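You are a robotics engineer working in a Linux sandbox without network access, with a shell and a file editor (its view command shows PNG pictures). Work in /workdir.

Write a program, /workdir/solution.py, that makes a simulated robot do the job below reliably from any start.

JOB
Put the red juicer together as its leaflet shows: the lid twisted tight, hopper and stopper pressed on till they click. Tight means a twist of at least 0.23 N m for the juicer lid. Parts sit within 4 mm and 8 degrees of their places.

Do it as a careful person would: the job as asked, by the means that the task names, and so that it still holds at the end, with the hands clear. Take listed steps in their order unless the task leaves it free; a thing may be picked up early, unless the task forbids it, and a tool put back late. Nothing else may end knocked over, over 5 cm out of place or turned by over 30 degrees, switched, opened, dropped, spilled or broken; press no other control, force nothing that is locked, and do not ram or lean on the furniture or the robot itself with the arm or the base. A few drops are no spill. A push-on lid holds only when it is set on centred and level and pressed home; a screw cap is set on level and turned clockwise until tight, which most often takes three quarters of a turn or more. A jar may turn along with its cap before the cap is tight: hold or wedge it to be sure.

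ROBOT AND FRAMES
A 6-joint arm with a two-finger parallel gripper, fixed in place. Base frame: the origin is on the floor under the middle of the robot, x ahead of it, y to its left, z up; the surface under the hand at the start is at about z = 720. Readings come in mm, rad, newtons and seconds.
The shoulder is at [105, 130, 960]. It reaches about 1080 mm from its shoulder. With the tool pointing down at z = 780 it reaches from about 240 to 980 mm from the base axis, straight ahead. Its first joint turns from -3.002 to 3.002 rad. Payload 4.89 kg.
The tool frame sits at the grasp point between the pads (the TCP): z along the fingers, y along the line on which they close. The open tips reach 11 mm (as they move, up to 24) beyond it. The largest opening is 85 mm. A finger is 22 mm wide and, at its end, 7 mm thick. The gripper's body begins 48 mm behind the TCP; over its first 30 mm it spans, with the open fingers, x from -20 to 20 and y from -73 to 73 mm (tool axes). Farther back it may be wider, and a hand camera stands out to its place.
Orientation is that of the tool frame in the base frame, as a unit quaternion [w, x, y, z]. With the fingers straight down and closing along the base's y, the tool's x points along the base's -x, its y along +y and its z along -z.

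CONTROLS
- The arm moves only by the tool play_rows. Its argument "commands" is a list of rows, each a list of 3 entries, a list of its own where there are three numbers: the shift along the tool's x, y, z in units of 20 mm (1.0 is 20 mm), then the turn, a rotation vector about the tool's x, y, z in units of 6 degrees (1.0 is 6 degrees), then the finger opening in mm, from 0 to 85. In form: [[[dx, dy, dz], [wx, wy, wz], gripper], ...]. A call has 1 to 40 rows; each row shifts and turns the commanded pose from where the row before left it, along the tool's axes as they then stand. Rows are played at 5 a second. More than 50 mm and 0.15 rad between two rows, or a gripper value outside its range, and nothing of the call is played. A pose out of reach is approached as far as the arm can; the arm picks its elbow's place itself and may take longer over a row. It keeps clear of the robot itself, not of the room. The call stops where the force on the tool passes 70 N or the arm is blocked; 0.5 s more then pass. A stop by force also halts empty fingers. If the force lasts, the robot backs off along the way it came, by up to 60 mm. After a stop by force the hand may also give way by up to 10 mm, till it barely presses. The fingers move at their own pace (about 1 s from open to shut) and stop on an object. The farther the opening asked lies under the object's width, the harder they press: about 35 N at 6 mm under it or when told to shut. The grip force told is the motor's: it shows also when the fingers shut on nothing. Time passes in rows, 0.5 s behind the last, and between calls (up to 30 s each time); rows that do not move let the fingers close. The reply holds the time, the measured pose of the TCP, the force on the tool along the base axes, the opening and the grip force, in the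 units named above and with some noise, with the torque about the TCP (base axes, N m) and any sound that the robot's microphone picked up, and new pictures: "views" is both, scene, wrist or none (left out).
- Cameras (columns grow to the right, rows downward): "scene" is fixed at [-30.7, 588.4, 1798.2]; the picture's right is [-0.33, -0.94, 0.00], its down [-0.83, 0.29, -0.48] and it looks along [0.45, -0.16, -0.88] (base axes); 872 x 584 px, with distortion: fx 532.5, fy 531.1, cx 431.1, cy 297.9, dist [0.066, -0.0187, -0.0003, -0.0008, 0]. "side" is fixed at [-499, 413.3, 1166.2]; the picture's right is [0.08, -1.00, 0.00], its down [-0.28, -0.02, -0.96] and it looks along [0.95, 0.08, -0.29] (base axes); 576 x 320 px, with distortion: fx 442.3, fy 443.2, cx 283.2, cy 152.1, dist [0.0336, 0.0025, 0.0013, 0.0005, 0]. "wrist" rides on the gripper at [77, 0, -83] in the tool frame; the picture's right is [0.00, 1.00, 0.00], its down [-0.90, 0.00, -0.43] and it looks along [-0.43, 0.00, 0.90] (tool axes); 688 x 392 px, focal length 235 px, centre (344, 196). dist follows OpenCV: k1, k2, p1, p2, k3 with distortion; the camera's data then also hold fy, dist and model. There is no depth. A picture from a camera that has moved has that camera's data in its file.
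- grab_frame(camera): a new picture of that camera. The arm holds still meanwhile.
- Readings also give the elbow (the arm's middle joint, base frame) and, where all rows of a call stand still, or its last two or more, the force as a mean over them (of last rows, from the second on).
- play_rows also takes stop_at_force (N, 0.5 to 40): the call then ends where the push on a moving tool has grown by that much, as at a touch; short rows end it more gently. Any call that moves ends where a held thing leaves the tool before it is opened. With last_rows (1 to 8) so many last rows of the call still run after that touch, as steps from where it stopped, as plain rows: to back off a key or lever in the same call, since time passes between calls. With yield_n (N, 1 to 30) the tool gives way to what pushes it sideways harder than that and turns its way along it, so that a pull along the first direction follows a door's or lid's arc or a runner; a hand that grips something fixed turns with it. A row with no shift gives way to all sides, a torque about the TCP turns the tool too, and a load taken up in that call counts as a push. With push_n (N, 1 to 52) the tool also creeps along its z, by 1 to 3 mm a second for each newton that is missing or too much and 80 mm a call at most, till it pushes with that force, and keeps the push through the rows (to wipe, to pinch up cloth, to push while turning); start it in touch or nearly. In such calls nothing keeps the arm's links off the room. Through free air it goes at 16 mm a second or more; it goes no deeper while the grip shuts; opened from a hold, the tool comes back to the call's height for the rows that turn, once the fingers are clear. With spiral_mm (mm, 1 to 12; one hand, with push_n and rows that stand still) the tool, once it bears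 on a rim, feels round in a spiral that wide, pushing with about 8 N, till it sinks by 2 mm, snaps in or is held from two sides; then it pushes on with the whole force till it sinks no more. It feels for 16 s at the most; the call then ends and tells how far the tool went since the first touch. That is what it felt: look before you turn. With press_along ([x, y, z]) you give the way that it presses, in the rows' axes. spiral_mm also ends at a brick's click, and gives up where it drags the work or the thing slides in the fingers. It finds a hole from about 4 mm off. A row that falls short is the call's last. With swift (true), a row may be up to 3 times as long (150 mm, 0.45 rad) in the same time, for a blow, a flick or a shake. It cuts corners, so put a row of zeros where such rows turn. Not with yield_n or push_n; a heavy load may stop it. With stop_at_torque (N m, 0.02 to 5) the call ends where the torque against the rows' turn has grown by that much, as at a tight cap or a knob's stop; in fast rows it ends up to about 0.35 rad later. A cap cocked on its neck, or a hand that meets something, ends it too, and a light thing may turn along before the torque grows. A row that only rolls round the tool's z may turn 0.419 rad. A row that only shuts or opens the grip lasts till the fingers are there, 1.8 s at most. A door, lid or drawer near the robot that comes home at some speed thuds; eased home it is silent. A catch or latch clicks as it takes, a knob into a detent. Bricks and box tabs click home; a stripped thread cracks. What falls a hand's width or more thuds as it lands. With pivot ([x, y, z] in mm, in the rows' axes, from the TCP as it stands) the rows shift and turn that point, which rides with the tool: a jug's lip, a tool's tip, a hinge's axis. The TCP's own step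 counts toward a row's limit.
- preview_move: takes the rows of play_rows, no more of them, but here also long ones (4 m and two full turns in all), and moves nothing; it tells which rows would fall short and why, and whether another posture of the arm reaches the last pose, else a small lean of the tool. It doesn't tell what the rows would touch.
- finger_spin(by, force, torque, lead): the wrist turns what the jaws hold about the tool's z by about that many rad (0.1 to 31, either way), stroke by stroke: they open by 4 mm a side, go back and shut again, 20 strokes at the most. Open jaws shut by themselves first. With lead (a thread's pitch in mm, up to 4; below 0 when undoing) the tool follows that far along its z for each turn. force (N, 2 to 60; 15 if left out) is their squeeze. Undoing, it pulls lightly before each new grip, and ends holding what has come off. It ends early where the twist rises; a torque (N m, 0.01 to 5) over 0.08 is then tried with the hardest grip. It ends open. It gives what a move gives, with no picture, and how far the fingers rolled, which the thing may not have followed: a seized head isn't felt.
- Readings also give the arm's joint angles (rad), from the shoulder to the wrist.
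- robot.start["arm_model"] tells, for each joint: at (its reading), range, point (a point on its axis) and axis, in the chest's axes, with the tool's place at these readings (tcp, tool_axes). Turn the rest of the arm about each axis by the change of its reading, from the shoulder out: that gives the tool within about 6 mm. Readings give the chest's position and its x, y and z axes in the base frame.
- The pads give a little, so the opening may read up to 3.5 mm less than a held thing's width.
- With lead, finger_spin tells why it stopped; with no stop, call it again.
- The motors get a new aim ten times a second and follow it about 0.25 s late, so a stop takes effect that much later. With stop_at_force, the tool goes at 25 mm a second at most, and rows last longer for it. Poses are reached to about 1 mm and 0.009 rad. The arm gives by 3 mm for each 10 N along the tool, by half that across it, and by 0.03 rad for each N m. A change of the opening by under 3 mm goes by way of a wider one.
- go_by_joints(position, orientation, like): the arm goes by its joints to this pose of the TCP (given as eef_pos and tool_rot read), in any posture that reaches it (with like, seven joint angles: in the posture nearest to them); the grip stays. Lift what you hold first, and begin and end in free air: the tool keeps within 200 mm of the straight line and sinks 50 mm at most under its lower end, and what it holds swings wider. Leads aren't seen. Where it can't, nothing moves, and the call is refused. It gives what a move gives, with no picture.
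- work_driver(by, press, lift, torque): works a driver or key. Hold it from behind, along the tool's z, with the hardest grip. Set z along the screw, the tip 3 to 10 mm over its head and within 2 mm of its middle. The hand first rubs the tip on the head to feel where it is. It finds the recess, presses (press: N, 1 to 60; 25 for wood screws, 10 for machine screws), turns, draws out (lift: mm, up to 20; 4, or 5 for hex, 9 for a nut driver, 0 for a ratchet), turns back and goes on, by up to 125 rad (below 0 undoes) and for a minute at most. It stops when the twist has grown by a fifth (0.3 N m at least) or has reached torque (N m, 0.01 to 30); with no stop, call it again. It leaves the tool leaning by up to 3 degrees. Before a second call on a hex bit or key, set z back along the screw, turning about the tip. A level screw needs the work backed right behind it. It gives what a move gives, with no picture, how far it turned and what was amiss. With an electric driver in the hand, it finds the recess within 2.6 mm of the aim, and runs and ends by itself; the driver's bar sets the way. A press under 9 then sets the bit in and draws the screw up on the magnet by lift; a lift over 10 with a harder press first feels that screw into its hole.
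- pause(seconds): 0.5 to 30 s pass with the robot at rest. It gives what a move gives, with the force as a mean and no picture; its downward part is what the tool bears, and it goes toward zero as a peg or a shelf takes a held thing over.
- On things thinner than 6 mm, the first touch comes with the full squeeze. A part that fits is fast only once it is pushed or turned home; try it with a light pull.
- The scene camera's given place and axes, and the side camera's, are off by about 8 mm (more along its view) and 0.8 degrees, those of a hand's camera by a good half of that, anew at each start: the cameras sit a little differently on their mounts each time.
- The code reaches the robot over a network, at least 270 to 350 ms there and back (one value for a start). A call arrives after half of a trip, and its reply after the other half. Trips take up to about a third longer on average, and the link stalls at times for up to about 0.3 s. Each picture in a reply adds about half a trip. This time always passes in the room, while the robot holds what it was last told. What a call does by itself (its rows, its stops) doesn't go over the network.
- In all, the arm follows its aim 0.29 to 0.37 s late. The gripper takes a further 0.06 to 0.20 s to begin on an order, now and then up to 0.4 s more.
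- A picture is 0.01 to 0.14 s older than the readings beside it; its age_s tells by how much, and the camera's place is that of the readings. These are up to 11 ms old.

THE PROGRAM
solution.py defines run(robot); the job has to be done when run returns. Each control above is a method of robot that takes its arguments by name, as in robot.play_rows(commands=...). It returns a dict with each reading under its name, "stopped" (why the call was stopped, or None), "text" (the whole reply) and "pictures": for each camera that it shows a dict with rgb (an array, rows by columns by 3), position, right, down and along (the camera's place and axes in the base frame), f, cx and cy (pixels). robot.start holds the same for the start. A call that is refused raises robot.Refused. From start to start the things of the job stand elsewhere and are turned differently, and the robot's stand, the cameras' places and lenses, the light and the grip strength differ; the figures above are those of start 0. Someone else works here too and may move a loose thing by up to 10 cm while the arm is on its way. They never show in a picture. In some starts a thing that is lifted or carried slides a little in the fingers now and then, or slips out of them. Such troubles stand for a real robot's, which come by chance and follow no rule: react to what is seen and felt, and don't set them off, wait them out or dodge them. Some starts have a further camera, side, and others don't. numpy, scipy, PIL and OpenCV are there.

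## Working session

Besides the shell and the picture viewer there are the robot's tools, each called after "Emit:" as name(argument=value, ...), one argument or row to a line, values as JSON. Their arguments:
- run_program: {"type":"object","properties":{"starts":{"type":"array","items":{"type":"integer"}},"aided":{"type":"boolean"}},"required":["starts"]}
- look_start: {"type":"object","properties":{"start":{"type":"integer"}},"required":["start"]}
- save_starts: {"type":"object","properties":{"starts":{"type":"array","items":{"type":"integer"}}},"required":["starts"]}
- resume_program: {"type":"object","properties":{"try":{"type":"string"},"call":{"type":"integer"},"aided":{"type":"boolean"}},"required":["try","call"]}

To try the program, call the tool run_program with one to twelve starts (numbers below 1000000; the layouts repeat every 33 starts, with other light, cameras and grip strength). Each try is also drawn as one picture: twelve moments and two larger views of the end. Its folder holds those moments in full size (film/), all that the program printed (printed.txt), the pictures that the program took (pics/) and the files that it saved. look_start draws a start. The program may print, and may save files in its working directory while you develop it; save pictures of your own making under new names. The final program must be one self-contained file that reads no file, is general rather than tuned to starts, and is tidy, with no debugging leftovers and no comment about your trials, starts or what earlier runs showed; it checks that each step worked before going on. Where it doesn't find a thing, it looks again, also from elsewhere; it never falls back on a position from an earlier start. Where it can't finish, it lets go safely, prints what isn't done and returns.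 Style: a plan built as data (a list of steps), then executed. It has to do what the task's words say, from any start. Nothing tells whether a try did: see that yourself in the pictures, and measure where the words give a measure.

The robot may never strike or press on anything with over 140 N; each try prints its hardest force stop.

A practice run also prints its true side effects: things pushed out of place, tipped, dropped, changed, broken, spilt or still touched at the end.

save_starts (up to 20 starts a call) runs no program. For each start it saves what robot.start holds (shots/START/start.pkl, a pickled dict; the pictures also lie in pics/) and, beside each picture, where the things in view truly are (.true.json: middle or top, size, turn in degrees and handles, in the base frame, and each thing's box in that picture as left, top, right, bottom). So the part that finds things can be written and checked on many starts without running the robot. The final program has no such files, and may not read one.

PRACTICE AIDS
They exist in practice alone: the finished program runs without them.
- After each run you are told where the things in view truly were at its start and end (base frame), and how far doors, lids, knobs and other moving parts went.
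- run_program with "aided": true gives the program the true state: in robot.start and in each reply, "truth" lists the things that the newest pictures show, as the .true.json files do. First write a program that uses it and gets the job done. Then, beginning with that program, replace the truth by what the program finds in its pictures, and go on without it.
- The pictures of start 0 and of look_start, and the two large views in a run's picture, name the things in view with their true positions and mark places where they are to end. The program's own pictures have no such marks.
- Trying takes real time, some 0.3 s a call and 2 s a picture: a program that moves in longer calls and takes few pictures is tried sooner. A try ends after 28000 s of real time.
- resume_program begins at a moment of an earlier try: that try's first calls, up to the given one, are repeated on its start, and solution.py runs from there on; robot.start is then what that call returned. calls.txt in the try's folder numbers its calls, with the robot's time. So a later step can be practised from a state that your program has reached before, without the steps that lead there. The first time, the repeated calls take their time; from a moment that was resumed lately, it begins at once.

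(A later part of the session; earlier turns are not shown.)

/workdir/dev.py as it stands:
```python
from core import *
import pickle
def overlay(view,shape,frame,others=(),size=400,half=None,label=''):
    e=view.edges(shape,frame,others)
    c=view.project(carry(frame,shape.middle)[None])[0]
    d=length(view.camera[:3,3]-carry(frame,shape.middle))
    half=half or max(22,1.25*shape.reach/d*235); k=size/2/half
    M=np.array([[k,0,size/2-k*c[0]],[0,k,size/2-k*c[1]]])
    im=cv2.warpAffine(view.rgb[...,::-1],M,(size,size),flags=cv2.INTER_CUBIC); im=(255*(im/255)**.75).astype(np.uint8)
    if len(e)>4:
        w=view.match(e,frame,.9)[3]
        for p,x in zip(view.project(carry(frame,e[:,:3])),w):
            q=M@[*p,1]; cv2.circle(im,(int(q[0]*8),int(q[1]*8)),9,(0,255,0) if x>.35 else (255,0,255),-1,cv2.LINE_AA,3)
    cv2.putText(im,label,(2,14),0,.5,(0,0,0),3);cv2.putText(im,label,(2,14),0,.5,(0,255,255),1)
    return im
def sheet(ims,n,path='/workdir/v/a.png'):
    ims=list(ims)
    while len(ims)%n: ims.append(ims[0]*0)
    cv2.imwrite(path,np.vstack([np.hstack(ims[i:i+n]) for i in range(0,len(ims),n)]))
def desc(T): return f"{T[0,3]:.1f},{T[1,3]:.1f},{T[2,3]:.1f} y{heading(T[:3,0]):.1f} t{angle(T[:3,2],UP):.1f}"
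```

```bash
cd /workdir; cat src/c_find.py src/g_eyes.py src/f_grips.py
```

```text
# ---------------------------------------------------------------- finding things

COLOURS = {  # ranges of hue (degrees), saturation and brightness
    "red": ((-14, 16), (0.45, 2), (0.1, 2)),
    "orange": ((17, 58), (0.6, 2), (0.3, 2)),
    "amber": ((24, 52), (0.57, 2), (0.25, 2)),
    "dark": ((-999, 999), (-1, 0.7), (-1, 0.36)),
    "grey": ((-999, 999), (-1, 0.4), (-1, 0.52)),
    "clear": ((-999, 999), (-1, 0.45), (0.27, 2)),
    "white": ((-999, 999), (-1, 0.33), (0.3, 2)),
    "print": ((-999, 999), (-1, 0.33), (0.6, 2)),
}


def has_colour(rgb, colour):
    """How well each pixel fits a colour, from 0 to 1."""
    hsv = cv2.cvtColor(rgb.astype(np.float32) / 255, cv2.COLOR_RGB2HSV)
    hsv[..., 0] = (hsv[..., 0] + 180) % 360 - 180
    hsv[..., 1] *= 1 + 10 * np.maximum(hsv[..., 2] - 0.92, 0)  # bright light bleaches
    low, high = np.array(COLOURS[colour], np.float32).T
    return np.clip(0.5 + np.minimum(hsv - low, high - hsv) / np.float32([8, 0.14, 0.12]), 0, 1).min(axis=-1)


def colour_share(shape, frame, paint, views, others=()):
    """The share of a shape's painted points that show their colour."""
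    colour, points = paint
    seen = [sample(view.rgb, view.project(carry(frame, shown[:, :3]))[None])
            for view in views if len(shown := view.visible(shape, frame, points, others))]
    return float(has_colour(np.hstack(seen), colour).mean()) if seen else 0.5


def likeness(shape, frame, views, others=()):
    """How well the pictures show a shape at a pose, by edges and colour: over 0.4 or so if it is there."""
    return agreement(shape, frame, views, others) * min(1.0, 0.3 + 1.2 * colour_share(shape, frame, shape.paint,
                                                                                      views, others))


class Sweep:
    """What the pictures show on level planes over a patch of the table."""

    CELL, LAYER = 2.0, 8.0

    def __init__(self, views, middle, half):
        self.views, self.layers = views, {}
        self.corner = middle @ shift(-half[0], -half[1])
        self.size = tuple(int(2 * side / self.CELL) for side in half)

    def layer(self, index):
        """Edges, as a doubled angle, and the pictures themselves on one plane, each with its weight."""
        if index not in self.layers:
            columns, rows = np.meshgrid(*(np.arange(count) * self.CELL for count in self.size))
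            cells = carry(self.corner, np.dstack([columns, rows, 0 * rows + index * self.LAYER]))
            edges, total, pictures = 0, 0.3, []
            for view in self.views:
                pixels = view.project(cells)
                weight = sample(view.free, pixels).astype(np.float32)
                if weight.any():
                    picture = sample(cv2.GaussianBlur(view.rgb, (3, 3), 0.6), pixels)
                    xx, xy, yy = cv2.split(edge_tensor(picture, view.grain, shadows=4))
                    scale = weight / (cv2.dilate(xx + yy, np.ones((5, 5))) + 1.5)
                    edges, total = edges + np.array([xx - yy, 2 * xy]) * scale, total + weight
                    pictures.append((picture, weight))
            edges = [cv2.GaussianBlur(part, (0, 0), 1.2) for part in (edges + np.zeros((2, *rows.shape))) / total]
            self.layers[index] = np.float32(edges), [(picture, weight / total) for picture, weight in pictures]
        return self.layers[index]

    def gather(self, field, points, weights):
        """For each cell, the weighted sum of a field at points round it."""
        reach = int(np.abs(points[:, :2]).max() / self.CELL) + 2
        kernel = np.zeros((2 * reach + 1, 2 * reach + 1), np.float32)
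        columns, rows = (np.rint(points[:, :2] / self.CELL).astype(int) + reach).T
        np.add.at(kernel, (rows, columns), weights)
        return cv2.filter2D(field, -1, kernel, borderType=cv2.BORDER_CONSTANT)

    def template(self, shape, rest, samples):
        """Samples of a resting shape, with the share of views from above that show each."""
        back = inverse(rest)
        eyes = [(170 * np.cos(t), 170 * np.sin(t), 380) for t in np.arange(6) * np.pi / 3]
        weights = np.mean([~shape.hides(samples[:, :3], carry(back, eye), True) for eye in eyes], axis=0)
        return carry(rest, samples[:, :3]), samples[:, 3:] @ rest[:3, :3].T, weights

    def guesses(self, shape, rest):
        """The poses at which a shape that rests in this way fits, the best first."""
        rest = shift(*-carry(rest, shape.middle)[:2]) @ rest
        points, along, weights = self.template(shape, rest, shape.outline(carry(inverse(rest), (1, 1, 900))))
        weights = weights * (np.abs(along[:, 2]) < 0.6)
        painted, _, shown = self.template(shape, rest, shape.paint[1])
        levels, paint_levels = (np.rint(p[:, 2] / self.LAYER).astype(int) for p in (points, painted))
        colours = {level: sum(has_colour(picture, shape.paint[0]) * weight for picture, weight in self.layer(level)[1])
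                   + np.zeros(self.size[::-1], np.float32) for level in set(paint_levels[shown > 0])}
        upright = abs(rest[2, 2]) > 0.99
        yaws = np.arange(0, (shape.repeats or 1) if upright else 360, 12 if upright else 18)
        maps = []
        for yaw in yaws:
            turned = turn("z", yaw)
            doubled = 2 * (np.arctan2(along[:, 1], along[:, 0]) + np.radians(yaw + 90))
            edges = sum(self.gather(field, carry(turned, points[levels == level]), (weights * part)[levels == level])
                        for level in set(levels[weights > 0])
                        for field, part in zip(self.layer(level)[0], (np.cos(doubled), np.sin(doubled))))
            colour = sum(self.gather(field, carry(turned, painted[paint_levels == level]), shown[paint_levels == level])
                         for level, field in colours.items())
            maps.append(edges / weights.sum() * (0.15 + (colour + 0.01) / (shown.sum() + 0.02)))
        best, yaw = np.max(maps, axis=0), yaws[np.argmax(maps, axis=0)]
        rows, columns = np.nonzero((best == maximum_filter(best, 15)) & (best > 0))
        for index in np.argsort(-best[rows, columns]):
            row, column = rows[index], columns[index]
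            yield self.corner @ shift(column * self.CELL, row * self.CELL) @ turn("z", yaw[row, column]) @ rest


def apart(shape, frame, others):
    """Whether a shape would lie neither within one of the others, nor round it, nor through it."""
    middle, skin = carry(frame, shape.middle), carry(frame, shape.skin)
    return all(length((middle - carry(place, other.middle))[:2]) > 0.6 * max(shape.radius, min(other.radius, 64))
               and np.mean(other.distance(carry(inverse(place), skin)) < 0) < 0.07 for other, place in others
               if length(middle - carry(place, other.middle)) < shape.reach + other.reach)


def lodged(shape, frame, others):
    """Whether a shape would rest on the others or in them, neither floating nor sunk into their walls."""
    skin = carry(frame, shape.skin[::2])
    gaps = np.min([0 * skin[:, 0] + 99, *(other.distance(carry(inverse(place), skin)) for other, place in others)], 0)
    return gaps.min() < 8 and np.mean(gaps < -6) < 0.05


def best_views(views, shape, frame, count=4):
    """The views that show most of a shape, from nearest."""
    points = carry(frame, shape.edges[::3, :3])
    worth = [view.shows(points).mean() ** 2 / length(view.camera[:3, 3] - frame[:3, 3]) for view in views]
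    return [views[index] for index in np.argsort(worth)[::-1][:count] if worth[index] > 0]


def search(shape, sweep, others=(), count=3, rests=None, start=7.0, possible=apart):
    """The `possible` pose that suits a shape best, with its likeness."""
    best, most = None, 0.0
    for rest in rests or shape.rests():
        for guess in islice((guess for guess in sweep.guesses(shape, rest) if possible(shape, guess, others)), count):
            views = best_views(sweep.views, shape, guess)
            near = [(other, place) for other, place in others if length(place[:2, 3] - guess[:2, 3]) < 300]
            if views:
                pixels = start * views[0].focal / length(views[0].camera[:3, 3] - guess[:3, 3])
                frame = fit(shape, guess, views, near, pixels, slack=(9, 9, 6, 12, 12, 15))[0]
                score = likeness(shape, frame, views, near) * (1.0 if rest[2, 2] > 0.99 else 0.88)
                if score > most and possible(shape, frame, near):
                    best, most = frame, score
                if most > 0.5:
                    return best, most
    return best, most


# ---------------------------------------------------------------- looking

SURE = 0.36  # the likeness from which a thing counts as seen


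def levelled(shape, frame):
    """The pose stood exactly upright, about the shape's middle."""
    middle = carry(frame, shape.middle)
    return pose(middle, swing(frame[:3, 2], UP) @ frame[:3, :3]) @ shift(*-shape.middle)


def evidence(shape, frame, match, views, others):
    """How many more of a shape's edges the views show than chance would, with a little credit for standing upright."""
    return (match - 0.25 + 0.03 * frame[2, 2]) * sum(len(view.edges(shape, frame, others)) for view in views)


class Eyes:
    """Keeps the room's list of what stands where true, with the hand camera."""

    def __init__(self, pilot):
        self.pilot, self.arm, self.room = pilot, pilot.arm, pilot.room

    def find_base(self):
        """Find the juicer's base, and measure on it how the camera sits on the hand."""
        shape, views = SHAPES["base"], [self.arm.view]
        for azimuth, distance in ((20, 560), (45, 600), (-10, 560), (30, 700), (65, 560), (-35, 560), (5, 700)):
            position = carry(turn("z", azimuth), (distance, 0, self.room.board + 400))
            views.append(self.pilot.travel(self.pilot.kinematics.tool(position, -UP, 0), look=True))
            sweep = Sweep(views, shift(560, 200, self.room.board), (420, 680))
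            frame, score = search(shape, sweep, rests=[np.eye(4)], start=12)
            if score > 0.25 and len(views) > 2 and self.calibrate(frame, views):
                return
        raise Trouble("the juicer's base is nowhere to be seen")

    def calibrate(self, guess, views):
        shape, room = SHAPES["base"], self.room
        outward = unit(np.append(guess[:2, 3], 0))
        yaw = heading(guess[:3, 0]) + 180 * (guess[:3, 1] @ outward < 0)
        room.bench = room.places["base"] = shift(*guess[:2, 3], room.board) @ turn("z", yaw)
        sights = [(0.15, -0.5, 270), (0.05, 0, 330), (0.8, 0, 250), (0.15, 0.5, 270), (-0.4, 0.3, 240)]
        views = views + [self.pilot.look_at(carry(room.bench, (0, 0, 90)), distance,
                                            out * outward + side * np.cross(UP, outward) - UP)
                         for out, side, distance in sights]
        flip = max((np.eye(4), turn("z", 180)),
                   key=lambda turned: colour_share(shape, room.bench @ turned, ("print", LABELS), views[-5:]))
        frame, score = fit(shape, room.bench @ flip, views, (), 14, (30, 30, 0.5, 0.01, 0.01, 10), calibrate=True)
        if score < 0.45:
            self.arm.mount[:], room.bench, room.places = pose(LENS, LENS_AXES), None, {}
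            return False
        room.bench, room.places["base"] = frame @ flip, frame
        return True

    def known(self, but=None):
        return [(SHAPES[name], place) for name, place in self.room.places.items() if name != but]

    def survey(self, names, distance=320, columns=4, rows=2):
        """Look over the whole table for the things named, then closely at each one in doubt."""
        base, views = self.room.bench, []
        for row, behind in enumerate(np.linspace(-170, 110, rows)):
            for along in np.linspace(-430, 430, columns)[::(-1) ** row]:
                views.append(self.pilot.look_at(carry(base, (along, behind, 0)), distance, -UP, above=230))
        sweep = Sweep(views, base @ shift(0, -40, -BOARD / 2), (630, 340))
        doubtful = {}
        for name in names:
            frame, score = search(SHAPES[name], sweep, self.known(), rests=[np.eye(4)])
            if score > 0.45:
                self.room.places[name] = frame
            else:
                doubtful[name] = score
        for name in sorted(doubtful, key=doubtful.get, reverse=True):
            wrong = []
            for _ in range(3):
                frame, _ = search(SHAPES[name], sweep, self.known() + wrong, count=5)
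                if frame is None or self.search_round(name, carry(frame, SHAPES[name].middle), 200, hint=frame):
                    break
                wrong.append((SHAPES["stopper"], frame))

    def things_round(self, name, point):
        """The other things that stand round a point, and the height of the highest above the board."""
        others = [(other, place) for other, place in self.known(but=name)
                  if length(place[:2, 3] - point[:2]) < other.radius + 90]
        return others, max([0, *(carry(place, other.skin)[:, 2].max() - self.room.board for other, place in others)])

    def two_views(self, name, point, distance):
        """Views of a point, with the hand too high to meet a thing that may lie anywhere round it."""
        above = max(130, self.things_round(name, point)[1] + SHAPES[name].height + 50)
        first = self.pilot.look_at(point, distance, above=above)
        return [first, self.pilot.look_at(point, distance, unlike=[first], above=above)]

    def search_round(self, name, point, distance, views=None, hint=None):
        """Search the table round a point, in the given views or in new ones; gives whether the thing was found."""
        shape, others = SHAPES[name], self.known(but=name)
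        views = views or self.two_views(name, point, distance)
        sweep = Sweep(views, shift(*point[:2], self.room.board - BOARD / 2), (0.85 * distance, 0.85 * distance))
        frame, score = search(shape, sweep, others)
        if hint is not None:
            hint = fit(shape, hint, views, others, 6)[0]
            if (hinted := likeness(shape, hint, views, others)) > score and apart(shape, hint, others):
                frame, score = hint, hinted
        if score > SURE:
            self.room.places[name] = frame
        return score > SURE

    def search_aloft(self, name, point):
        """Search on and in the things that stand round a point; gives whether the thing was found."""
        shape, floor = SHAPES[name], self.room.board
        others, top = self.things_round(name, point)
        if not others:
            return False
        views = self.two_views(name, np.append(point[:2], floor + 0.7 * top), 230)
        cocked = [turn("y", lean) @ turn("z", yaw) for lean in (20, 40) for yaw in range(0, shape.repeats or 1, 90)]
        rests = [shift(z=height - carry(rest, shape.skin)[:, 2].min()) @ rest
                 for rest in [np.eye(4), *cocked, *shape.rests()[1:]] for height in np.arange(top, 0, -12)]
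        sweep = Sweep(views, shift(*point[:2], floor), (90 + shape.radius, 90 + shape.radius))
        frame, score = search(shape, sweep, others, 1, rests, possible=lodged)
        if score > SURE:
            self.room.places[name] = frame
        return score > SURE

    def measure(self, name, views, start=6.0, twins=True):
        """Fit a thing anew to these views; gives its likeness. It counts as upright unless they show otherwise."""
        shape, others = SHAPES[name], self.room.others(name)
        frame, score = fit(shape, self.room.places[name], views, others, start)
        if shape.twin and twins:
            flipped = frame @ shift(*shape.middle) @ turn(shape.twin, 180) @ shift(*-shape.middle)
            frame, score = max((frame, score), fit(shape, flipped, views, others, start),
                               key=lambda found: evidence(shape, *found, views, others))
        if angle(frame[:3, 2], UP) < 14:
            level, level_score = fit(shape, levelled(shape, frame), views, others, 2, (9, 9, 9, 0.02, 0.02, 9))
            frame = level if level_score > 0.94 * score else frame
        score = likeness(shape, frame, views, others)
        if score > SURE:
            self.room.places[name] = frame
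        return score

    def inspect(self, name):
        """Two close views of the place where a thing is thought to be."""
        shape = SHAPES[name]
        middle, self.arm.opening = carry(self.room.places[name], shape.middle), 85.0
        first = self.pilot.look_at(middle, 130 + shape.reach, shows=name)
        return [first, self.pilot.look_at(middle, 130 + shape.reach, unlike=[first], shows=name)]

    def locate(self, name):
        """Find a thing where it was last seen, near there or anywhere; gives close views of it."""
        surveys = [(320, 4, 2), (250, 6, 3)]
        for _ in range(6):
            if name in self.room.places:
                views = self.inspect(name)
                if self.measure(name, views) > SURE:
                    return views
                point = carry(self.room.places.pop(name), SHAPES[name].middle)
                if (self.search_round(name, point, 180, views) or self.search_round(name, point, 300)
                        or self.search_aloft(name, point)):
                    continue
            if not surveys:
                break
            self.survey([name], *surveys.pop(0))
        raise Trouble(f"the {name} is nowhere to be seen")


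# ---------------------------------------------------------------- grips

@dataclass
class Grip:
    """A way to hold a part, which can be repeated every `every` degrees round the part's axis."""

    frame: np.ndarray   # the tool's pose on the part
    width: float        # of the part between the pads
    opening: float      # of the fingers as they come
    release: float      # and as they go
    cost: float
    every: int = 15
    gap: float = 0.8    # that the hand must keep from other things


def grips(point, width, bite, pitches=(0, 15, 30, 45, 60, 75, 90), facing=np.eye(4), play=9.0, release=10.0,
          cost=0.0, every=15):
    """Grips with the pads `bite` mm past a point. They close along y and point down, or are turned by `facing`."""
    level = shift(*point) @ facing @ turn("y", 180)
    flips = (0, 180) if point[0] or point[1] else (0,)
    return [Grip(level @ turn("y", pitch) @ turn("z", flip) @ shift(z=bite - tip_reach(width)), width,
                 width + 2 * play, width + release, cost + 0.12 * abs(pitch), every)
            for pitch in sorted({*pitches, *(-p for p in pitches)}) for flip in flips]


def box_grips(height, bite, wall):
    """Grips across a box of 84 by 58 mm, and pinches of its short and long walls."""
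    return (grips((0, 0, height), 58, bite, play=10, every=180)
            + grips((42 - wall / 2, 0, height), wall, bite, facing=turn("z", 90), cost=4, every=180)
            + grips((0, 29 - wall / 2, height), wall, bite, cost=4, every=180))


APPROACH = 48.0                           # from how far back the fingers come
FROM_FOOT = (75, 90, 105, 120, 135, 150)  # pitches for a part that has to be turned over first
GRIPS = {
    "pulp cup": box_grips(77, 11, 2.5) + grips((0, 0, 16), 58, 11, FROM_FOOT, play=10, cost=6, every=180),
    "juice jug": box_grips(77, 11, 2.5) + grips((0, 0, 16), 58, 11, FROM_FOOT, play=10, cost=6, every=180),
    "froth sieve": box_grips(19, 3.5, 7.5) + grips((0, 0, 5), 50, 4, FROM_FOOT, cost=6, every=180),
    "bowl": grips((0, 57.5, 57), 4, 11) + grips((85, 0, 9), 20, 9, FROM_FOOT, cost=9, every=360),
    "hub seal": grips((0, 0, 9), 37.4, 3.5, (0, 8, 20, 40, 60), play=7, release=2.6),
    "wiper frame": grips((0, 50.9, 49), 6, 3.5),
    "strainer": grips((0, 47.5, 69), 13.5, 4.5) + grips((0, 34.5, 9), 4, 9, FROM_FOOT, cost=6),
    "auger": (grips((0, 0, 60), 26, 7, (0, 10)) + grips((0, 0, 62), 26, 5, (20, 30, 45, 60, 75), cost=1)
              + grips((0, 0, 28), 57, 10, (45, 60, *FROM_FOOT), cost=20)),
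    "lid": grips((0, 0, 70), 46, 12) + grips((0, 62.5, 11), 3, 10, FROM_FOOT, cost=9),
    "hopper": (grips((0, 43, 38), 4, 9, (0, 20, 40, 60), facing=turn("x", -45))
               + grips((0, 0, 8), 54, 8, FROM_FOOT, cost=6)),
    "pusher": (grips((0, 0, 76), 26, 10) + grips((0, 0, 34), 36, 9, (45, 60, *FROM_FOOT), cost=12)
               + grips((0, 0, 13), 36, 7, FROM_FOOT, play=7, cost=16)),
    "stopper": (grips((0, 0, 19), 18.6, 5, (0, 12, 24, 36, 48, 60, 75), play=7, release=8)
                + grips((0, 0, 14), 18.6, 5, FROM_FOOT, play=7, cost=6)),
}


def awkward(usual):
    """Shallow and slanting grips in between the usual ones, for a part that none of those can reach."""
    return [replace(grip, frame=grip.frame @ pads @ turn("xy", (slant, pitch)) @ shift(z=-1.5) @ inverse(pads),
                    opening=grip.width + 11, every=6 if grip.every < 90 else grip.every, cost=grip.cost + abs(slant),
                    gap=-1.0 if slant else grip.gap)
            for grip in usual for pads in [shift(z=tip_reach(grip.width) - 6)]
            for pitch in (-5, 0, 5) for slant in ((0, -12, 12) if grip.width < 30 else (0,))]


@dataclass
class Seat:
    """Where a part is to go."""

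    frame: np.ndarray
    entry: float = 0.0   # how far above that it first meets what takes it
    drop: float = 0.0    # how far above that the fingers have to let go
    repeats: int = 0     # every how many degrees the part may be turned there; 0 if at will
    keyed: bool = False  # whether it has to be turned till it finds a hexagonal shaft


class Chooser:
    """Chooses the grip that suits both where a part lies and where it goes."""

    def __init__(self, room, kinematics):
        self.room, self.kinematics = room, kinematics

    def costs(self, tools, hand, name, floor, rise, least_gap=Grip.gap):
        """What speaks against each tool pose and the way to it; infinite where it can't be taken."""
        costs = np.full(len(tools), np.inf)
        backed = tools @ shift(z=-APPROACH)
        margin = np.min([self.kinematics.margin(poses) for poses in (tools, backed, shift(z=rise) @ tools)], axis=0)
        usable = (margin > 0) & (spread_out(tools, hand)[..., 2].min(axis=1) > floor)
        if usable.any():
            poses = np.concatenate([tools[usable], (tools + backed)[usable] / 2, backed[usable]])
            gaps = self.room.clearance(spread_out(poses, hand), skip=(name,), floor=-np.inf, enough=16).min(axis=1)
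            arm = self.room.clearance(self.kinematics.balls(poses), enough=80).min(axis=1) - Kinematics.GIRTH
            gap = np.minimum(gaps, arm - 4).reshape(3, -1).min(axis=0)
            costs[usable] = np.where(gap > least_gap, 24 / np.maximum(gap, 1.5) - 1.5 - np.minimum(gap, 0), np.inf)
        roll = np.abs(self.kinematics.roll(tools))
        return costs + 0.2 * np.maximum(35 - margin, 0) + 0.01 * roll + 0.03 * angle(tools[:, :3, 2], -UP)

    def placings(self, name, grip, frames, seat):
        """For each of the tool's poses on a part, the cost of setting it down so, and the drop that this needs."""
        hand = np.vstack([hand_skin(grip.width), hand_skin(grip.release)])
        costs, drops = np.full(len(frames), np.inf), np.zeros(len(frames))
        for drop in seat.drop + np.array([0, 2, 4, 6, 9, 12, 16, 21, 26, 32]):
            left = np.isinf(costs)
            if not left.any() or drop > max(seat.entry - 2, seat.drop):
                break
            tools = shift(z=drop) @ seat.frame @ frames[left]
            costs[left] = 0.5 * self.costs(tools, hand, name, self.room.board + 1, seat.entry + 16 - drop) + 0.4 * drop
            drops[left] = drop
        return costs, drops

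    def turned(self, name, grip, on_part, seat):
        """The seat, turned and with a drop to suit the way that a part is held; None if there is none."""
        if not SHAPES[name].repeats and angle(seat.frame[:3, 2], UP) > 5:  # rolled so that the hand is on top
            seat = replace(seat, frame=seat.frame @ turn("z", heading(-seat.frame[2, :3]) - heading(on_part[:3, 2])))
        yaws = np.arange(0, 360, seat.repeats or 15)
        spins = np.array([inverse(seat.frame) @ about(seat.frame, yaw) for yaw in yaws])
        costs, drops = self.placings(name, grip, spins @ on_part, seat)
        costs += 5 * (seat.frame @ spins)[:, :2, 2] @ unit(seat.frame[:2, 3])  # a lying part's top toward the robot
        best = np.argmin(costs + 0.01 * np.minimum(yaws, 360 - yaws))
        if np.isfinite(costs[best]):
            return costs[best], replace(seat, frame=seat.frame @ spins[best], drop=drops[best])
        return np.inf, None

    def choose(self, name, seat, avoid=(), among=None):
        """The best grip, the tool's pose on the part, and the seat to suit; None if there is none."""
        shape, place = SHAPES[name], self.room.places[name]
        floor = carry(place, shape.skin)[:, 2].min() - 1
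        best, lowest = None, np.inf
        for grip in sorted(among or GRIPS[name], key=lambda grip: grip.cost):
            if grip.cost >= lowest:
                break
            frames = np.array([turn("z", yaw) @ grip.frame for yaw in range(0, 360, grip.every)])
            picks = grip.cost + self.costs(place @ frames, hand_skin(grip.opening), name, floor, 40, grip.gap)
            for tool in avoid:
                picks += 8 * (np.abs(place @ frames - tool)[:, :3, :3].max(axis=(1, 2)) < 0.4)
            for index in np.argsort(picks)[:None if shape.repeats else 1]:
                if picks[index] < lowest:
                    cost, suited = self.turned(name, grip, frames[index], seat)
                    if picks[index] + cost < lowest:
                        best, lowest = (grip, frames[index], suited), picks[index] + cost
        return best
```

```bash
cd /workdir; cat src/d_arm.py src/e_room.py dbg.py
```

```text
# ---------------------------------------------------------------- the arm

class Kinematics:
    """The six-joint arm in the posture of its start, elbow up."""

    GIRTH = 50.0

    def __init__(self, start):
        model = start["arm_model"]
        points = np.array(model["point"]) + start["chest position"]
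        side = np.array(model["axis"][1])
        self.foot = points[0]
        self.offset = (points[5] - self.foot) @ side
        flat = points - np.outer(points @ side, side)
        self.upper, self.fore = length(flat[3] - flat[1]), length(flat[4] - flat[3])
        to_tool = np.array(model["tcp"]) - model["point"][5]
        self.wrist, self.hand = abs(to_tool @ model["axis"][5]), abs(to_tool @ model["axis"][6])
        self.roll_limit = np.degrees(model["range"][6][1])

    def joints(self, positions, pointing):
        """The arm's sideways axis, the axis of its fifth joint, and the places of the wrist's joints."""
        centre = positions - self.hand * pointing
        x, y = (centre - self.foot)[..., 0], (centre - self.foot)[..., 1]
        first = np.arctan2(y, x) - np.arcsin(np.clip(self.offset / np.hypot(x, y), -1, 1))
        side = np.stack([-np.sin(first), np.cos(first), 0 * first], -1)
        fifth = unit(np.cross(side, pointing))
        return side, fifth, centre, centre + self.wrist * fifth

    def roll(self, tools):
        """The last joint's angle in degrees; at 0 the camera is on the robot's side."""
        fifth = self.joints(tools[..., :3, 3], tools[..., :3, 2])[1]
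        return np.degrees(np.arctan2(-np.sum(fifth * tools[..., :3, 1], -1), np.sum(fifth * tools[..., :3, 0], -1)))

    def tool(self, position, pointing, roll):
        fifth = self.joints(position, pointing)[1]
        return pose(position, np.c_[fifth, np.cross(pointing, fifth), pointing]) @ turn("z", roll)

    def forearm(self, side, joint):
        """The arm's forward direction, its stretch from shoulder to wrist, and the forearm's slope."""
        ahead = np.cross(side, UP)
        out, up = np.sum((joint - self.foot) * ahead, -1), joint[..., 2] - self.foot[2]
        span = np.hypot(out, up)
        bend = np.arccos(np.clip((span ** 2 + self.fore ** 2 - self.upper ** 2) / (2 * span * self.fore), -1, 1))
        return ahead, out, span, np.arctan2(up, out) - bend

    def margin(self, tools):
        """How far poses are from the arm's limits, roughly in mm; negative beyond them."""
        pointing = tools[..., :3, 2]
        side, fifth, _, joint = self.joints(tools[..., :3, 3], pointing)
        ahead, out, span, slope = self.forearm(side, joint)
        wrist = np.degrees(np.arctan2(-fifth[..., 2], -np.sum(fifth * ahead, -1)) - slope)
        return np.min([self.upper + self.fore - 9 - span, out - 215,
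                       3 * (self.roll_limit - 4 - np.abs(self.roll(tools))),
                       3 * (angle(pointing, side) - 28), 3 * (angle(pointing, -side) - 28),
                       3 * (wrist + 50), 3 * (150 - wrist)], axis=0)

    def balls(self, tools):
        """Centres of balls of radius `GIRTH` that hold the wrist and the forearm."""
        pointing = tools[..., :3, 2]
        side, fifth, centre, joint = self.joints(tools[..., :3, 3], pointing)
        ahead, _, _, slope = self.forearm(side, joint)
        back = -np.cos(slope)[..., None] * ahead - np.sin(slope)[..., None] * UP
        links = [(centre, pointing, (-22, 15, 50)), (joint, fifth, (-60, -20, 22)), (joint, -side, (40, 80, 120, 158)),
                 (joint - 128 * side, back, (45, 90, 135, 180, 225))]
        return np.stack([start + distance * way for start, way, distances in links for distance in distances], -2)

    def swept(self, degrees):
        """A turn about the arm's first joint."""
        return shift(*self.foot) @ turn("z", degrees) @ shift(*-self.foot)

    def between(self, start, end, step=40.0, degrees=8.0):
        """Poses from one to another: in a straight line if the arm can, or else round its first joint."""
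        rolls, least = self.roll(np.array([start, end])), min(self.margin(start), self.margin(end), 0) - 5
        for arc in (0.0, heading(end[:3, 3] - self.foot) - heading(start[:3, 3] - self.foot)):
            last = self.swept(-arc) @ end
            turned = angle(start[:3, 2], last[:3, 2]) + abs(rolls[1] - rolls[0]) + abs(arc)
            count = int(max(length(end[:3, 3] - start[:3, 3]) / step, turned / degrees)) + 1
            tilt = cv2.Rodrigues(swing(start[:3, 2], last[:3, 2]))[0].ravel()
            poses = [self.swept(t * arc) @ self.tool(start[:3, 3] + t * (last - start)[:3, 3],
                                                     spin(t * tilt) @ start[:3, 2], np.interp(t, (0, 1), rolls))
                     for t in np.arange(1, count + 1) / count]
            if self.margin(np.array(poses)).min() > least:
                break
        return poses


class Arm:
    """Moves the tool through poses and keeps the newest readings."""

    def __init__(self, robot):
        self.robot, self.kinematics = robot, Kinematics(robot.start)
        self.mount = pose(LENS, LENS_AXES)
        self.opening, self.clicked = 85.0, False
        self.note(robot.start)
        self.aim = self.tool.copy()

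    def note(self, reply):
        self.reply = reply
        self.clicked |= "snap" in reply["text"] or "click" in reply["text"]
        w, x, y, z = reply["tool_rot"]
        self.tool = pose(reply["eef_pos"], Rotation.from_quat([x, y, z, w]).as_matrix())
        self.width, self.stopped = reply["gripper_width"], reply["stopped"]
        picture = reply["pictures"].get("wrist")
        self.view = picture and View(picture, reply["eef_pos"], self.width, self.mount)
        if picture:
            self.tool = self.view.tool

    def order(self, control, **arguments):
        try:
            self.note(getattr(self.robot, control)(**arguments))
        except self.robot.Refused as refusal:
            raise Trouble(f"a move was refused ({refusal})") from refusal

    def rows(self, poses):
        rows, last = [], self.aim
        for target in poses:
            step = inverse(last) @ target
            rotation = Rotation.from_matrix(step[:3, :3]).as_rotvec(degrees=True)
            count = int(max(length(step[:3, 3]) / 48, length(rotation) / 8.4)) + 1
            for index in range(count):
                way = step[:3, 3] @ spin(np.radians(rotation) * index / count)
                rows.append([(way / count / 20).tolist(), (rotation / count / 6).tolist(), float(self.opening)])
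            last = target
        return rows

    def follow(self, poses, look=False, **options):
        """Pass through the poses; gives False if the arm was stopped on the way."""
        rows = self.rows([*poses, poses[-1]] if look else poses)
        for first in range(0, len(rows), 40):
            views = "wrist" if look and first + 40 >= len(rows) else "none"
            self.order("play_rows", commands=rows[first:first + 40], views=views, **options)
            if self.stopped:
                self.aim = self.tool.copy()
                return False
        self.aim = poses[-1].copy()
        if length(self.tool[:3, 3] - self.aim[:3, 3]) > 4 or options.get("push_n"):
            self.aim = self.tool.copy()
        return True

    def look(self):
        self.follow([self.aim], look=True)
        return self.view

    def toward(self, target):
        """The aim that takes the measured pose to the target."""
        return target @ inverse(self.tool) @ self.aim

    def settle(self, target, point, within=0.5):
        """Go to a pose nearby, and correct till a point of the tool frame lies where it should, seen from above."""
        for attempt in range(5):
            error = carry(self.tool, point) - carry(target, point)
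            if length(error[:2]) < within * (1 + 0.15 * attempt) and abs(error[2]) < 2:
                break
            aim = self.toward(target)
            if not self.follow([aim, aim], stop_at_force=6):
                break

    def set_fingers(self, opening, rows=2):
        self.opening = float(np.clip(opening, 0, 85))
        self.follow([self.aim] * rows)

    def push(self, way, force, poses=None, **options):
        """Bear on something along a direction of the base frame, standing still or passing through poses."""
        self.follow(poses or [self.aim] * 8, push_n=force, press_along=(way @ self.aim[:3, :3]).tolist(), **options)

    def twist(self, torque):
        """Screw on what stands between the fingers; gives the angle turned and whether the torque was reached."""
        self.order("finger_spin", by=8, force=30, torque=torque, lead=3)
        self.aim, self.opening = self.tool.copy(), self.width
        return self.reply.get("fingers rolled", 0), "torque" in (self.stopped or "")


# ---------------------------------------------------------------- what stands where

class Room:
    """The table, the things on it, and the leaflet and wall behind the juicer."""

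    def __init__(self):
        self.board = 720.0 + BOARD
        self.bench = None   # a pose under the juicer, with x along the board and y toward the wall
        self.places = {}

    def others(self, name, within=330.0):
        """Shapes and poses of the known things that stand near this one."""
        here = self.places[name][:3, 3]
        return [(SHAPES[other], place) for other, place in self.places.items()
                if other != name and length(place[:2, 3] - here[:2]) < within]

    def clearance(self, points, skip=(), floor=None, enough=40.0):
        """The distance of each point from the nearest obstacle, up to `enough`."""
        gaps = np.minimum(points[..., 2] - (self.board if floor is None else floor), enough)
        if self.bench is not None:
            along, behind, up = np.moveaxis(carry(inverse(self.bench), points), -1, 0)
            leaflet = np.max([0.89 * (170 + 0.5 * up - behind), along + 90, up - 275], axis=0)
            gaps = np.minimum(gaps, np.minimum(leaflet, 330 - behind))
        for name, place in self.places.items():
            shape = SHAPES[name]
            if name not in skip:
                near = length(points - carry(place, shape.middle)) < shape.reach + enough
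                if near.any():
                    gaps[near] = np.minimum(gaps[near], shape.distance(carry(inverse(place), points[near])))
        return gaps


def spread_out(tools, points):
    """Points of the tool frame as they lie at each of several tool poses."""
    return points @ np.swapaxes(tools[:, :3, :3], 1, 2) + tools[:, None, :3, 3]


class Pilot:
    """Takes the hand, and what it carries, about the room without touching anything."""

    def __init__(self, arm, room):
        self.arm, self.room, self.kinematics = arm, room, arm.kinematics
        self.load = np.zeros((0, 3))

    def room_for(self, tools, body, **options):
        """The least gap between the room and the hand or wrist at each tool pose."""
        hand = self.room.clearance(spread_out(tools, body), **options).min(axis=1)
        wrist = self.room.clearance(self.kinematics.balls(tools), enough=100).min(axis=1) - Kinematics.GIRTH
        return np.minimum(hand, wrist)

    def raised(self, tool, height):
        """The pose lifted to a height, and drawn in as far as the arm needs for that."""
        position, roll = tool[:3, 3].copy(), self.kinematics.roll(tool)
        position[2] = max(position[2], height)
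        for _ in range(30):
            lifted = self.kinematics.tool(position, tool[:3, 2], roll)
            if self.kinematics.margin(lifted) > 0 or length(position[:2]) < 600:
                break
            position[:2] -= 10 * unit(position[:2])
        return lifted

    def trace(self, corners):
        """Poses along a way with these corners; a last leg downward is taken slowly."""
        legs = [(a, b) for a, b in zip(corners, corners[1:]) if not np.allclose(a, b, atol=0.01)]
        poses = [tool for a, b in legs for tool in self.kinematics.between(a, b)]
        if len(poses) > 1 and poses[-2][2, 3] > poses[-1][2, 3] + 15:
            poses[-1:] = self.kinematics.between(poses[-2], poses[-1], step=14)
        return poses or corners[-1:]

    def spare(self, corners, body):
        """How much more room than it should have a way leaves; minus infinity if it can't be taken."""
        tools = np.array([corners[0], *self.trace(corners)])
        tools = np.concatenate([tools[[0, -1]], tools[1:-1], (tools[1:] + tools[:-1]) / 2])
        gaps, margins = self.room_for(tools, body), self.kinematics.margin(tools)
        if margins.min() < min(margins[0], 0) - 5 or gaps.min() < min(2, gaps[:2].min() - 2):
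            return -np.inf
        wanted = np.min([gaps[end] - 2 + 0.3 * length(tools[:, :2, 3] - tools[end, :2, 3]) for end in (0, 1)], axis=0)
        return np.min(gaps - np.minimum(wanted, 26))

    def sagged(self, corners, body):
        """A raised way, let down wherever there is room, so that what slips out doesn't fall far."""
        start, first, last, end = corners
        tools = np.array([first, *self.kinematics.between(first, last, step=30)])
        heights, sinking = tools[:, 2, 3].copy(), np.ones(len(tools), bool)
        while sinking.any():
            lower = tools[sinking]
            lower[:, 2, 3] = heights[sinking] - 12
            sinking[sinking] = ((lower[:, 2, 3] > min(start[2, 3], end[2, 3])) & (self.room_for(lower, body) > 26)
                                & (self.kinematics.margin(lower) > 0))
            heights[sinking] -= 12
        heights[[0, -1]] = np.maximum(heights[[0, -1]], (start[2, 3], end[2, 3]))
        apart = length(tools[:, None, :2, 3] - tools[None, :, :2, 3])
        heights = np.max(heights - 1.5 * apart, axis=1)
        tools[:, 2, 3] = np.minimum(np.maximum.accumulate(heights), np.maximum.accumulate(heights[::-1])[::-1])
        return [start, *tools, end]

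    def route(self, start, end):
        """The lowest clear way between two poses."""
        body = np.vstack([hand_skin(self.arm.opening)[::2], self.load[::2]])
        best, most = None, -np.inf
        for height in [0, *np.arange(min(start[2, 3], end[2, 3]) + 30, self.room.board + 520, 35)]:
            corners = [start, self.raised(start, height), self.raised(end, height), end] if height else [start, end]
            if (spare := self.spare(corners, body)) > most:
                best, most = corners, spare
            if most >= 0:
                break
        if best is None:
            raise Trouble("there is no clear way for the hand")
        if len(self.load) and len(best) > 2 and self.spare(low := self.sagged(best, body), body) > min(most, 0) - 8:
            best = low
        return self.trace(best)

    def travel(self, target, look=False):
        if not self.arm.follow(self.route(self.arm.aim, target), look=look):
            raise Trouble(f"the arm was stopped on its way ({self.arm.stopped})")
        return self.arm.view

    def viewpoint(self, point, distance, wanted=None, unlike=(), above=0.0, shows=None):
        """A pose to see a point from, with the hand at least so far `above` the board.

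        The camera looks along `wanted` if it can, from elsewhere than in the views `unlike`, and
        past whatever might hide the thing that it `shows`.
        """
        outward = unit(np.append(point[:2] - self.kinematics.foot[:2], 0))
        tools = np.array([self.kinematics.tool(point, np.sin(lean) * outward - np.cos(lean) * UP, roll)
                          for lean in np.radians([-20, -10, 0, 12, 24, 36, 48]) for roll in range(-150, 151, 15)])
        cameras = tools @ self.arm.mount
        tools = np.tile(tools, (5, 1, 1, 1))
        for farther, group in zip((0, 35, 70, 120, 190), tools):
            group[:, :3, 3] += point - (distance + farther) * cameras[:, :3, 2] - cameras[:, :3, 3]
        tools[..., 2, 3] = np.maximum(tools[..., 2, 3], self.room.board + above)
        tools = tools[self.kinematics.margin(tools) > 6]
        cameras = tools @ self.arm.mount
        sights = cameras[:, :3, 2]
        costs = 0.06 * np.abs(self.kinematics.roll(tools) - self.kinematics.roll(self.arm.aim))
        costs += 0.15 * angle(tools[:, :3, 2], -UP) + 0.2 * length(cameras[:, :3, 3] - point)
        costs += 0.8 * np.maximum(angle(sights, -UP) - 28, 0) if wanted is None else angle(sights, wanted)
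        for view in unlike:
            costs += 1.5 * np.maximum(38 - angle(sights, point - view.camera[:3, 3]), 0)
        if shows:
            top = carry(self.room.places[shows], SHAPES[shows].edges[:, :3])
            top = top[top[:, 2] >= np.percentile(top[:, 2], 60) - 1]
            top = top[::len(top) // 10 + 1, None]
            rays = top + np.arange(5, 150, 5)[:, None] * unit(cameras[:, None, None, :3, 3] - top)
            blocked = self.room.clearance(rays, skip=(shows,), floor=-np.inf, enough=3).min(axis=-1) < 1.5
            costs += 80 * blocked.mean(axis=1)
        body = np.vstack([hand_skin(self.arm.opening)[::2], self.load[::2]])
        for batch in np.array_split(np.argsort(costs), len(costs) // 20 + 1):
            clear = batch[self.room_for(tools[batch], body) > 22]
            if len(clear):
                return tools[clear[0]]
        raise Trouble("a place can't be looked at")

    def look_at(self, point, distance, wanted=None, **options):
        return self.travel(self.viewpoint(np.array(point, float), distance, wanted, **options), look=True)
import pickle,time,os,traceback,builtins
LOG=open('log.txt','w');SHOTS=[];VIEWS={};SPY=[None]
def log(*a): builtins.print(*a,file=LOG,flush=True)
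def print(*a): log('!!!',*a);builtins.print(f'#{SPY[0].n}',' '.join(map(str,a))[:70])
def desc(T): return 'None' if T is None else f"{T[0,3]:.1f},{T[1,3]:.1f},{T[2,3]:.1f} y{heading(T[:3,0]):.0f} t{angle(T[:3,2],UP):.1f}"
def rel(A,B):
    D=inverse(A)@B;return f"{np.round(D[:3,3],1).tolist()} r{np.round(Rotation.from_matrix(D[:3,:3]).as_rotvec(degrees=True),1).tolist()}".replace(' ','')
class Spy:
    def __init__(s,robot): s.r=robot;s.Refused=robot.Refused;s.start=robot.start;s.n=0
    def __getattr__(s,k):
        def f(**a):
            r=getattr(s.r,k)(**a);s.n+=1
            extra=[l.split('; the comm')[0].replace('the force on the tool changed by as much as was asked','FORCE') for l in r['text'].split('\n') if l.split(':')[0] not in ('t','eef_pos','tool_rot','wrist_force','torque','gripper_width','grasp_force','joint angles','elbow','chest position','chest axes',"joints allow a turn about the tool's z of",'mean force') and 'pics/' not in l and l.strip()]
            o=' '.join(f'{x[:4]}{y}' for x,y in a.items() if x not in('commands','views','press_along'))
            log(f"  #{s.n} {k[:4]}{len(a.get('commands',[]))}{'P' if r['pictures'] else ''} {o} "+f"{r.get('eef_pos')}F{r.get('wrist_force')}{'T'+str(r['torque']) if length(np.array(r['torque']))>.12 else ''}".replace(' ','')+f" w{r.get('gripper_width')}",*extra)
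            if 'leant' in r['text'] or 'blocked' in r['text'].split('stopped')[-1]: builtins.print(f'#{s.n} LEANT/BLOCKED')
            if length(np.array(r['wrist_force']))>22: builtins.print(f'#{s.n} FORCE',r['wrist_force'])
            return r
        return f
def shot(tag,views,name,frame,room):
    for v in views:
        if id(v) not in VIEWS: VIEWS[id(v)]=(v,)
        SHOTS.append((f'{tag}#{v.n}',v.n,name,frame.copy(),[(k,p.copy()) for k,p in room.places.items() if k!=name]))
def wrap(cls,name,after=None,before=None):
    old=getattr(cls,name)
    def f(self,*a,**k):
        if before: before(self,*a,**k)
        r=old(self,*a,**k)
        if after: after(self,r,*a,**k)
        return r
    setattr(cls,name,f)
ALL={}
def _v(s,r,*a,**k):
    s.n=SPY[0].n;ALL[s.n]=(cv2.imencode('.png',s.rgb)[1],s.tool,s.opening)
wrap(View,'__init__',_v)
def shot(tag,views,name,frame,room):
    for v in views: SHOTS.append((tag,v.n,name,frame.copy(),[(k,p.copy()) for k,p in room.places.items() if k!=name]))
def _m(s,r,name,views,start=6,twins=1): name in s.room.places and log('measure',name,desc(s.room.places[name]),round(r,2));shot('m',views[-2 if len(views)==2 else -1:],name,s.room.places[name],s.room)
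wrap(Eyes,'measure',_m)
wrap(Eyes,'calibrate',lambda s,r,f,v:log('calibrate',r,desc(f),desc(s.room.places.get('base')),rel(pose(LENS,LENS_AXES),s.arm.mount)))
wrap(Eyes,'survey',lambda s,r,names,*a:log('survey',a,'; '.join(f'{n} {desc(s.room.places.get(n))}' for n in names)))
wrap(Eyes,'search_round',lambda s,r,name,p,d,v=None,hint=None:log('search_round',name,np.round(p),d,r,desc(s.room.places.get(name))))
wrap(Eyes,'search_aloft',lambda s,r,name,p:log('search_aloft',name,np.round(p),r,desc(s.room.places.get(name))))
def _r(s,r): log('inhand',rel(inverse(s.on_part),s.held),'at',desc(s.arm.tool@s.held),round(agreement(SHAPES[s.name],s.arm.tool@s.held,[s.arm.view],s.eyes.known()),2));shot('hand',[s.arm.view],s.name,s.arm.tool@s.held,s.room)
wrap(Hand,'remeasure',_r)
def _p(s,name,grip,on_part,views): s.on_part=on_part;log('pick',name,f'w{grip.width} pitch{angle(on_part[:3,2],-UP):.0f} roll{s.arm.kinematics.roll(s.room.places[name]@on_part):.0f}')
wrap(Hand,'pick',None,_p)
wrap(Hand,'expect',None,lambda s,name,v:shot('exp',[v],name,s.room.places[name],s.room))
wrap(Hand,'lower',lambda s,r,seat:log('lowered',rel(seat.frame,s.arm.tool@s.held)),lambda s,seat:log('lower',desc(seat.frame),'drop',seat.drop))
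wrap(Fitter,'carry_out',None,lambda s,st:log('=====',st.part))
wrap(Fitter,'set_aside',None,lambda s,n,v:print('aside',n))
wrap(Fitter,'aim_at_spout',lambda s,r:log('spout',desc(s.room.places['bowl']),heading(s.room.places['bowl'][:3,0])))
def _s(s,r,st):
    S=SHAPES[st.part];e=inverse(s.seat(st).frame)@s.room.places[st.part];o=carry(e,S.middle)-S.middle
    if length(o)<40: log('SITS',st.part,r,np.round(o,1),'tilt',round(float(angle(e[:3,2],UP)),1),'yaw',round(heading(e[:3,0]),1),'click',s.arm.clicked)
wrap(Fitter,'sits',_s)
FIT=[None]
wrap(Fitter,'__init__',lambda s,r,robot:FIT.__setitem__(0,s))
_run=run
def run(robot):
    SPY[0]=Spy(robot)
    try: _run(SPY[0])
    except BaseException: log(traceback.format_exc());builtins.print('CRASH',traceback.format_exc()[-300:])
    pickle.dump((SHOTS,ALL,FIT[0].arm.mount,FIT[0].room.places),open('shots.pkl','wb'))
```

```bash
cd /workdir; cat t20.py; cat t19.py; cat t9.py; cat shots.py; cat ed.py
```

```text
import shots,sys,glob
from dev import *
class R: start=pickle.load(open(f'shots/32/start.pkl','rb'))
rows={}
for run in ['015_start60','015_start49','015_start52','015_start55','015_start62','014_start7','014_start14']:
    S,ALL,view,mount,places=shots.load(run)
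    M=[x for x in S if x[0]=='m']
    placed=[(a,b) for a,b in zip(M,M[1:]) if a[2]==b[2] and np.allclose(a[3],b[3]) and a[3][2,3]>735]
    for st in PLAN:
        mine=[(a,b) for a,b in placed if a[2]==st.part and length(a[3][:2,3]-places['base'][:2,3])<125]
        if not mine: continue
        a,b=mine[-1];f=Fitter(R);f.room.places=dict(a[4]+[(a[2],a[3])]);old=f.room.places[st.onto]
        sc=f.eyes.measure(st.onto,[view(a[1]),view(b[1])],twins=False);new=f.room.places[st.onto]
        m=SHAPES[st.onto].middle;d=carry(new,m)-carry(old,m)
        rows.setdefault(st.part,[]).append(f'{length(d[:2]):.1f},{d[2]:+.1f},t{angle(new[:3,2],UP):.0f} ({100*sc:.0f})')
for k,v in rows.items(): print(k.ljust(12),' | '.join(v))
import shots,sys,time
from dev import *
run='015_start65'
S,ALL,view,mount,places=shots.load(run)
class R: start=pickle.load(open(f'shots/32/start.pkl','rb'))
f=Fitter(R);f.room.places=dict(places);f.room.bench=places['base'];K=f.arm.kinematics;P=f.pilot
T=ALL[max(ALL)][1]@shift(z=-45);E=K.tool(np.array([450,0,728+380.]),-UP,0)
print(desc(T),T[:3,2],K.roll(T),K.margin(T))
body=hand_skin(85)[::2]
for h in (0,850,950,1050,1150,1240):
    c=[T,P.raised(T,h),P.raised(E,h),E] if h else [T,E]
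    tools=np.array([T,*P.trace(c)]);print(h,np.round(K.margin(tools)).astype(int).tolist(),P.room_for(tools,body).min())
import shots,sys,time
from dev import *
run='015_start53'
S,ALL,view,mount,places=shots.load(run)
class R: start=pickle.load(open(f'shots/20/start.pkl','rb'))
f=Fitter(R);f.room.places=dict(places);f.room.bench=places['base'];K=f.arm.kinematics
P=places['stopper'];print(desc(P),carry(inverse(places['base']),P[:3,3]))
res=[]
for side in (0,-12,12,-24,24):
  for g in grips((0,0,19),18.6,4,range(0,90,6),facing=turn('x',side),play=5):
    T=P@np.array([turn('z',y)@g.frame for y in range(0,360,4)]);hand=hand_skin(g.opening)
    hand=hand[(hand[:,2]>-92)|(length(hand[:,:2])<39)|(np.abs(hand[:,1])<17)]
    m=np.min([K.margin(x) for x in (T,T@shift(z=-48),shift(z=40)@T)],0);T=T[m>0];m=m[m>0]
    if not len(T): continue
    c=f.room.clearance(spread_out(T,hand),skip=('stopper',),floor=727,enough=16)
    a=f.room.clearance(K.balls(T),enough=80).min(1)-54
    s=np.minimum(c.min(1),a);i=s.argmax()
    res.append((s[i],side,round(float(angle(T[i,:3,2],-UP))),np.round(T[i,:3,2]@places['base'][:3,:3],2),round(float(K.roll(T[i]))),round(m[i]),round(c[i].min(),1),np.round(hand[c[i].argmin()]),round(a[i])))
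for side in (0,-12,12,-24,24):
  for r in sorted([r for r in res if r[1]==side],key=lambda r:-r[0])[:3]: print(*r[1:])
"""shots.py run 'name[:tag],...' size cols [from to]"""
from dev import *
import sys
def load(run):
    S,ALL,mount,places=pickle.load(open(f'/workdir/runs/{run}/shots.pkl','rb'))
    def view(n):
        png,tool,op=ALL[n];A=tool[:3,:3]@LENS_AXES
        v=View(dict(rgb=cv2.imdecode(png,1),right=A[:,0],down=A[:,1],along=A[:,2],f=FOCAL(run),cx=344,cy=196),tool[:3,3],op,mount);v.n=n
        return v
    return S,ALL,view,mount,places
def FOCAL(run):
    import glob,json
    return json.load(open(sorted(glob.glob(f'/workdir/runs/{run}/pics/*wrist.json'))[0]))['f']
if __name__=='__main__':
    S,ALL,view,mount,places=load(sys.argv[1]);ims=[]
    lo,hi=map(int,sys.argv[5:7]) if len(sys.argv)>5 else (0,9999)
    for tag,n,name,F,others in S:
        if lo<=n<=hi and any(k=='all' or k==name or k==f'{name}:{tag}' for k in sys.argv[2].split(',')):
            ims.append(overlay(view(n),SHAPES[name],F,[(SHAPES[k],p) for k,p in others],size=int(sys.argv[3]),label=f'{name} {tag}{n}'))
    sheet(ims,int(sys.argv[4]))
def sub(path,a,b):
    path='/workdir/src/'+path if path[1]=='_' else path
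    s=open(path).read();assert s.count(a)==1,(path,a[:60],s.count(a));open(path,'w').write(s.replace(a,b))
def between(path,a,b,new):
    path='/workdir/src/'+path if path[1]=='_' else path
    s=open(path).read();assert s.count(a)==1,(path,a,s.count(a));i=s.index(a);j=s.index(b,i+1) if b else len(s);open(path,'w').write(s[:i]+new+s[j:])
```

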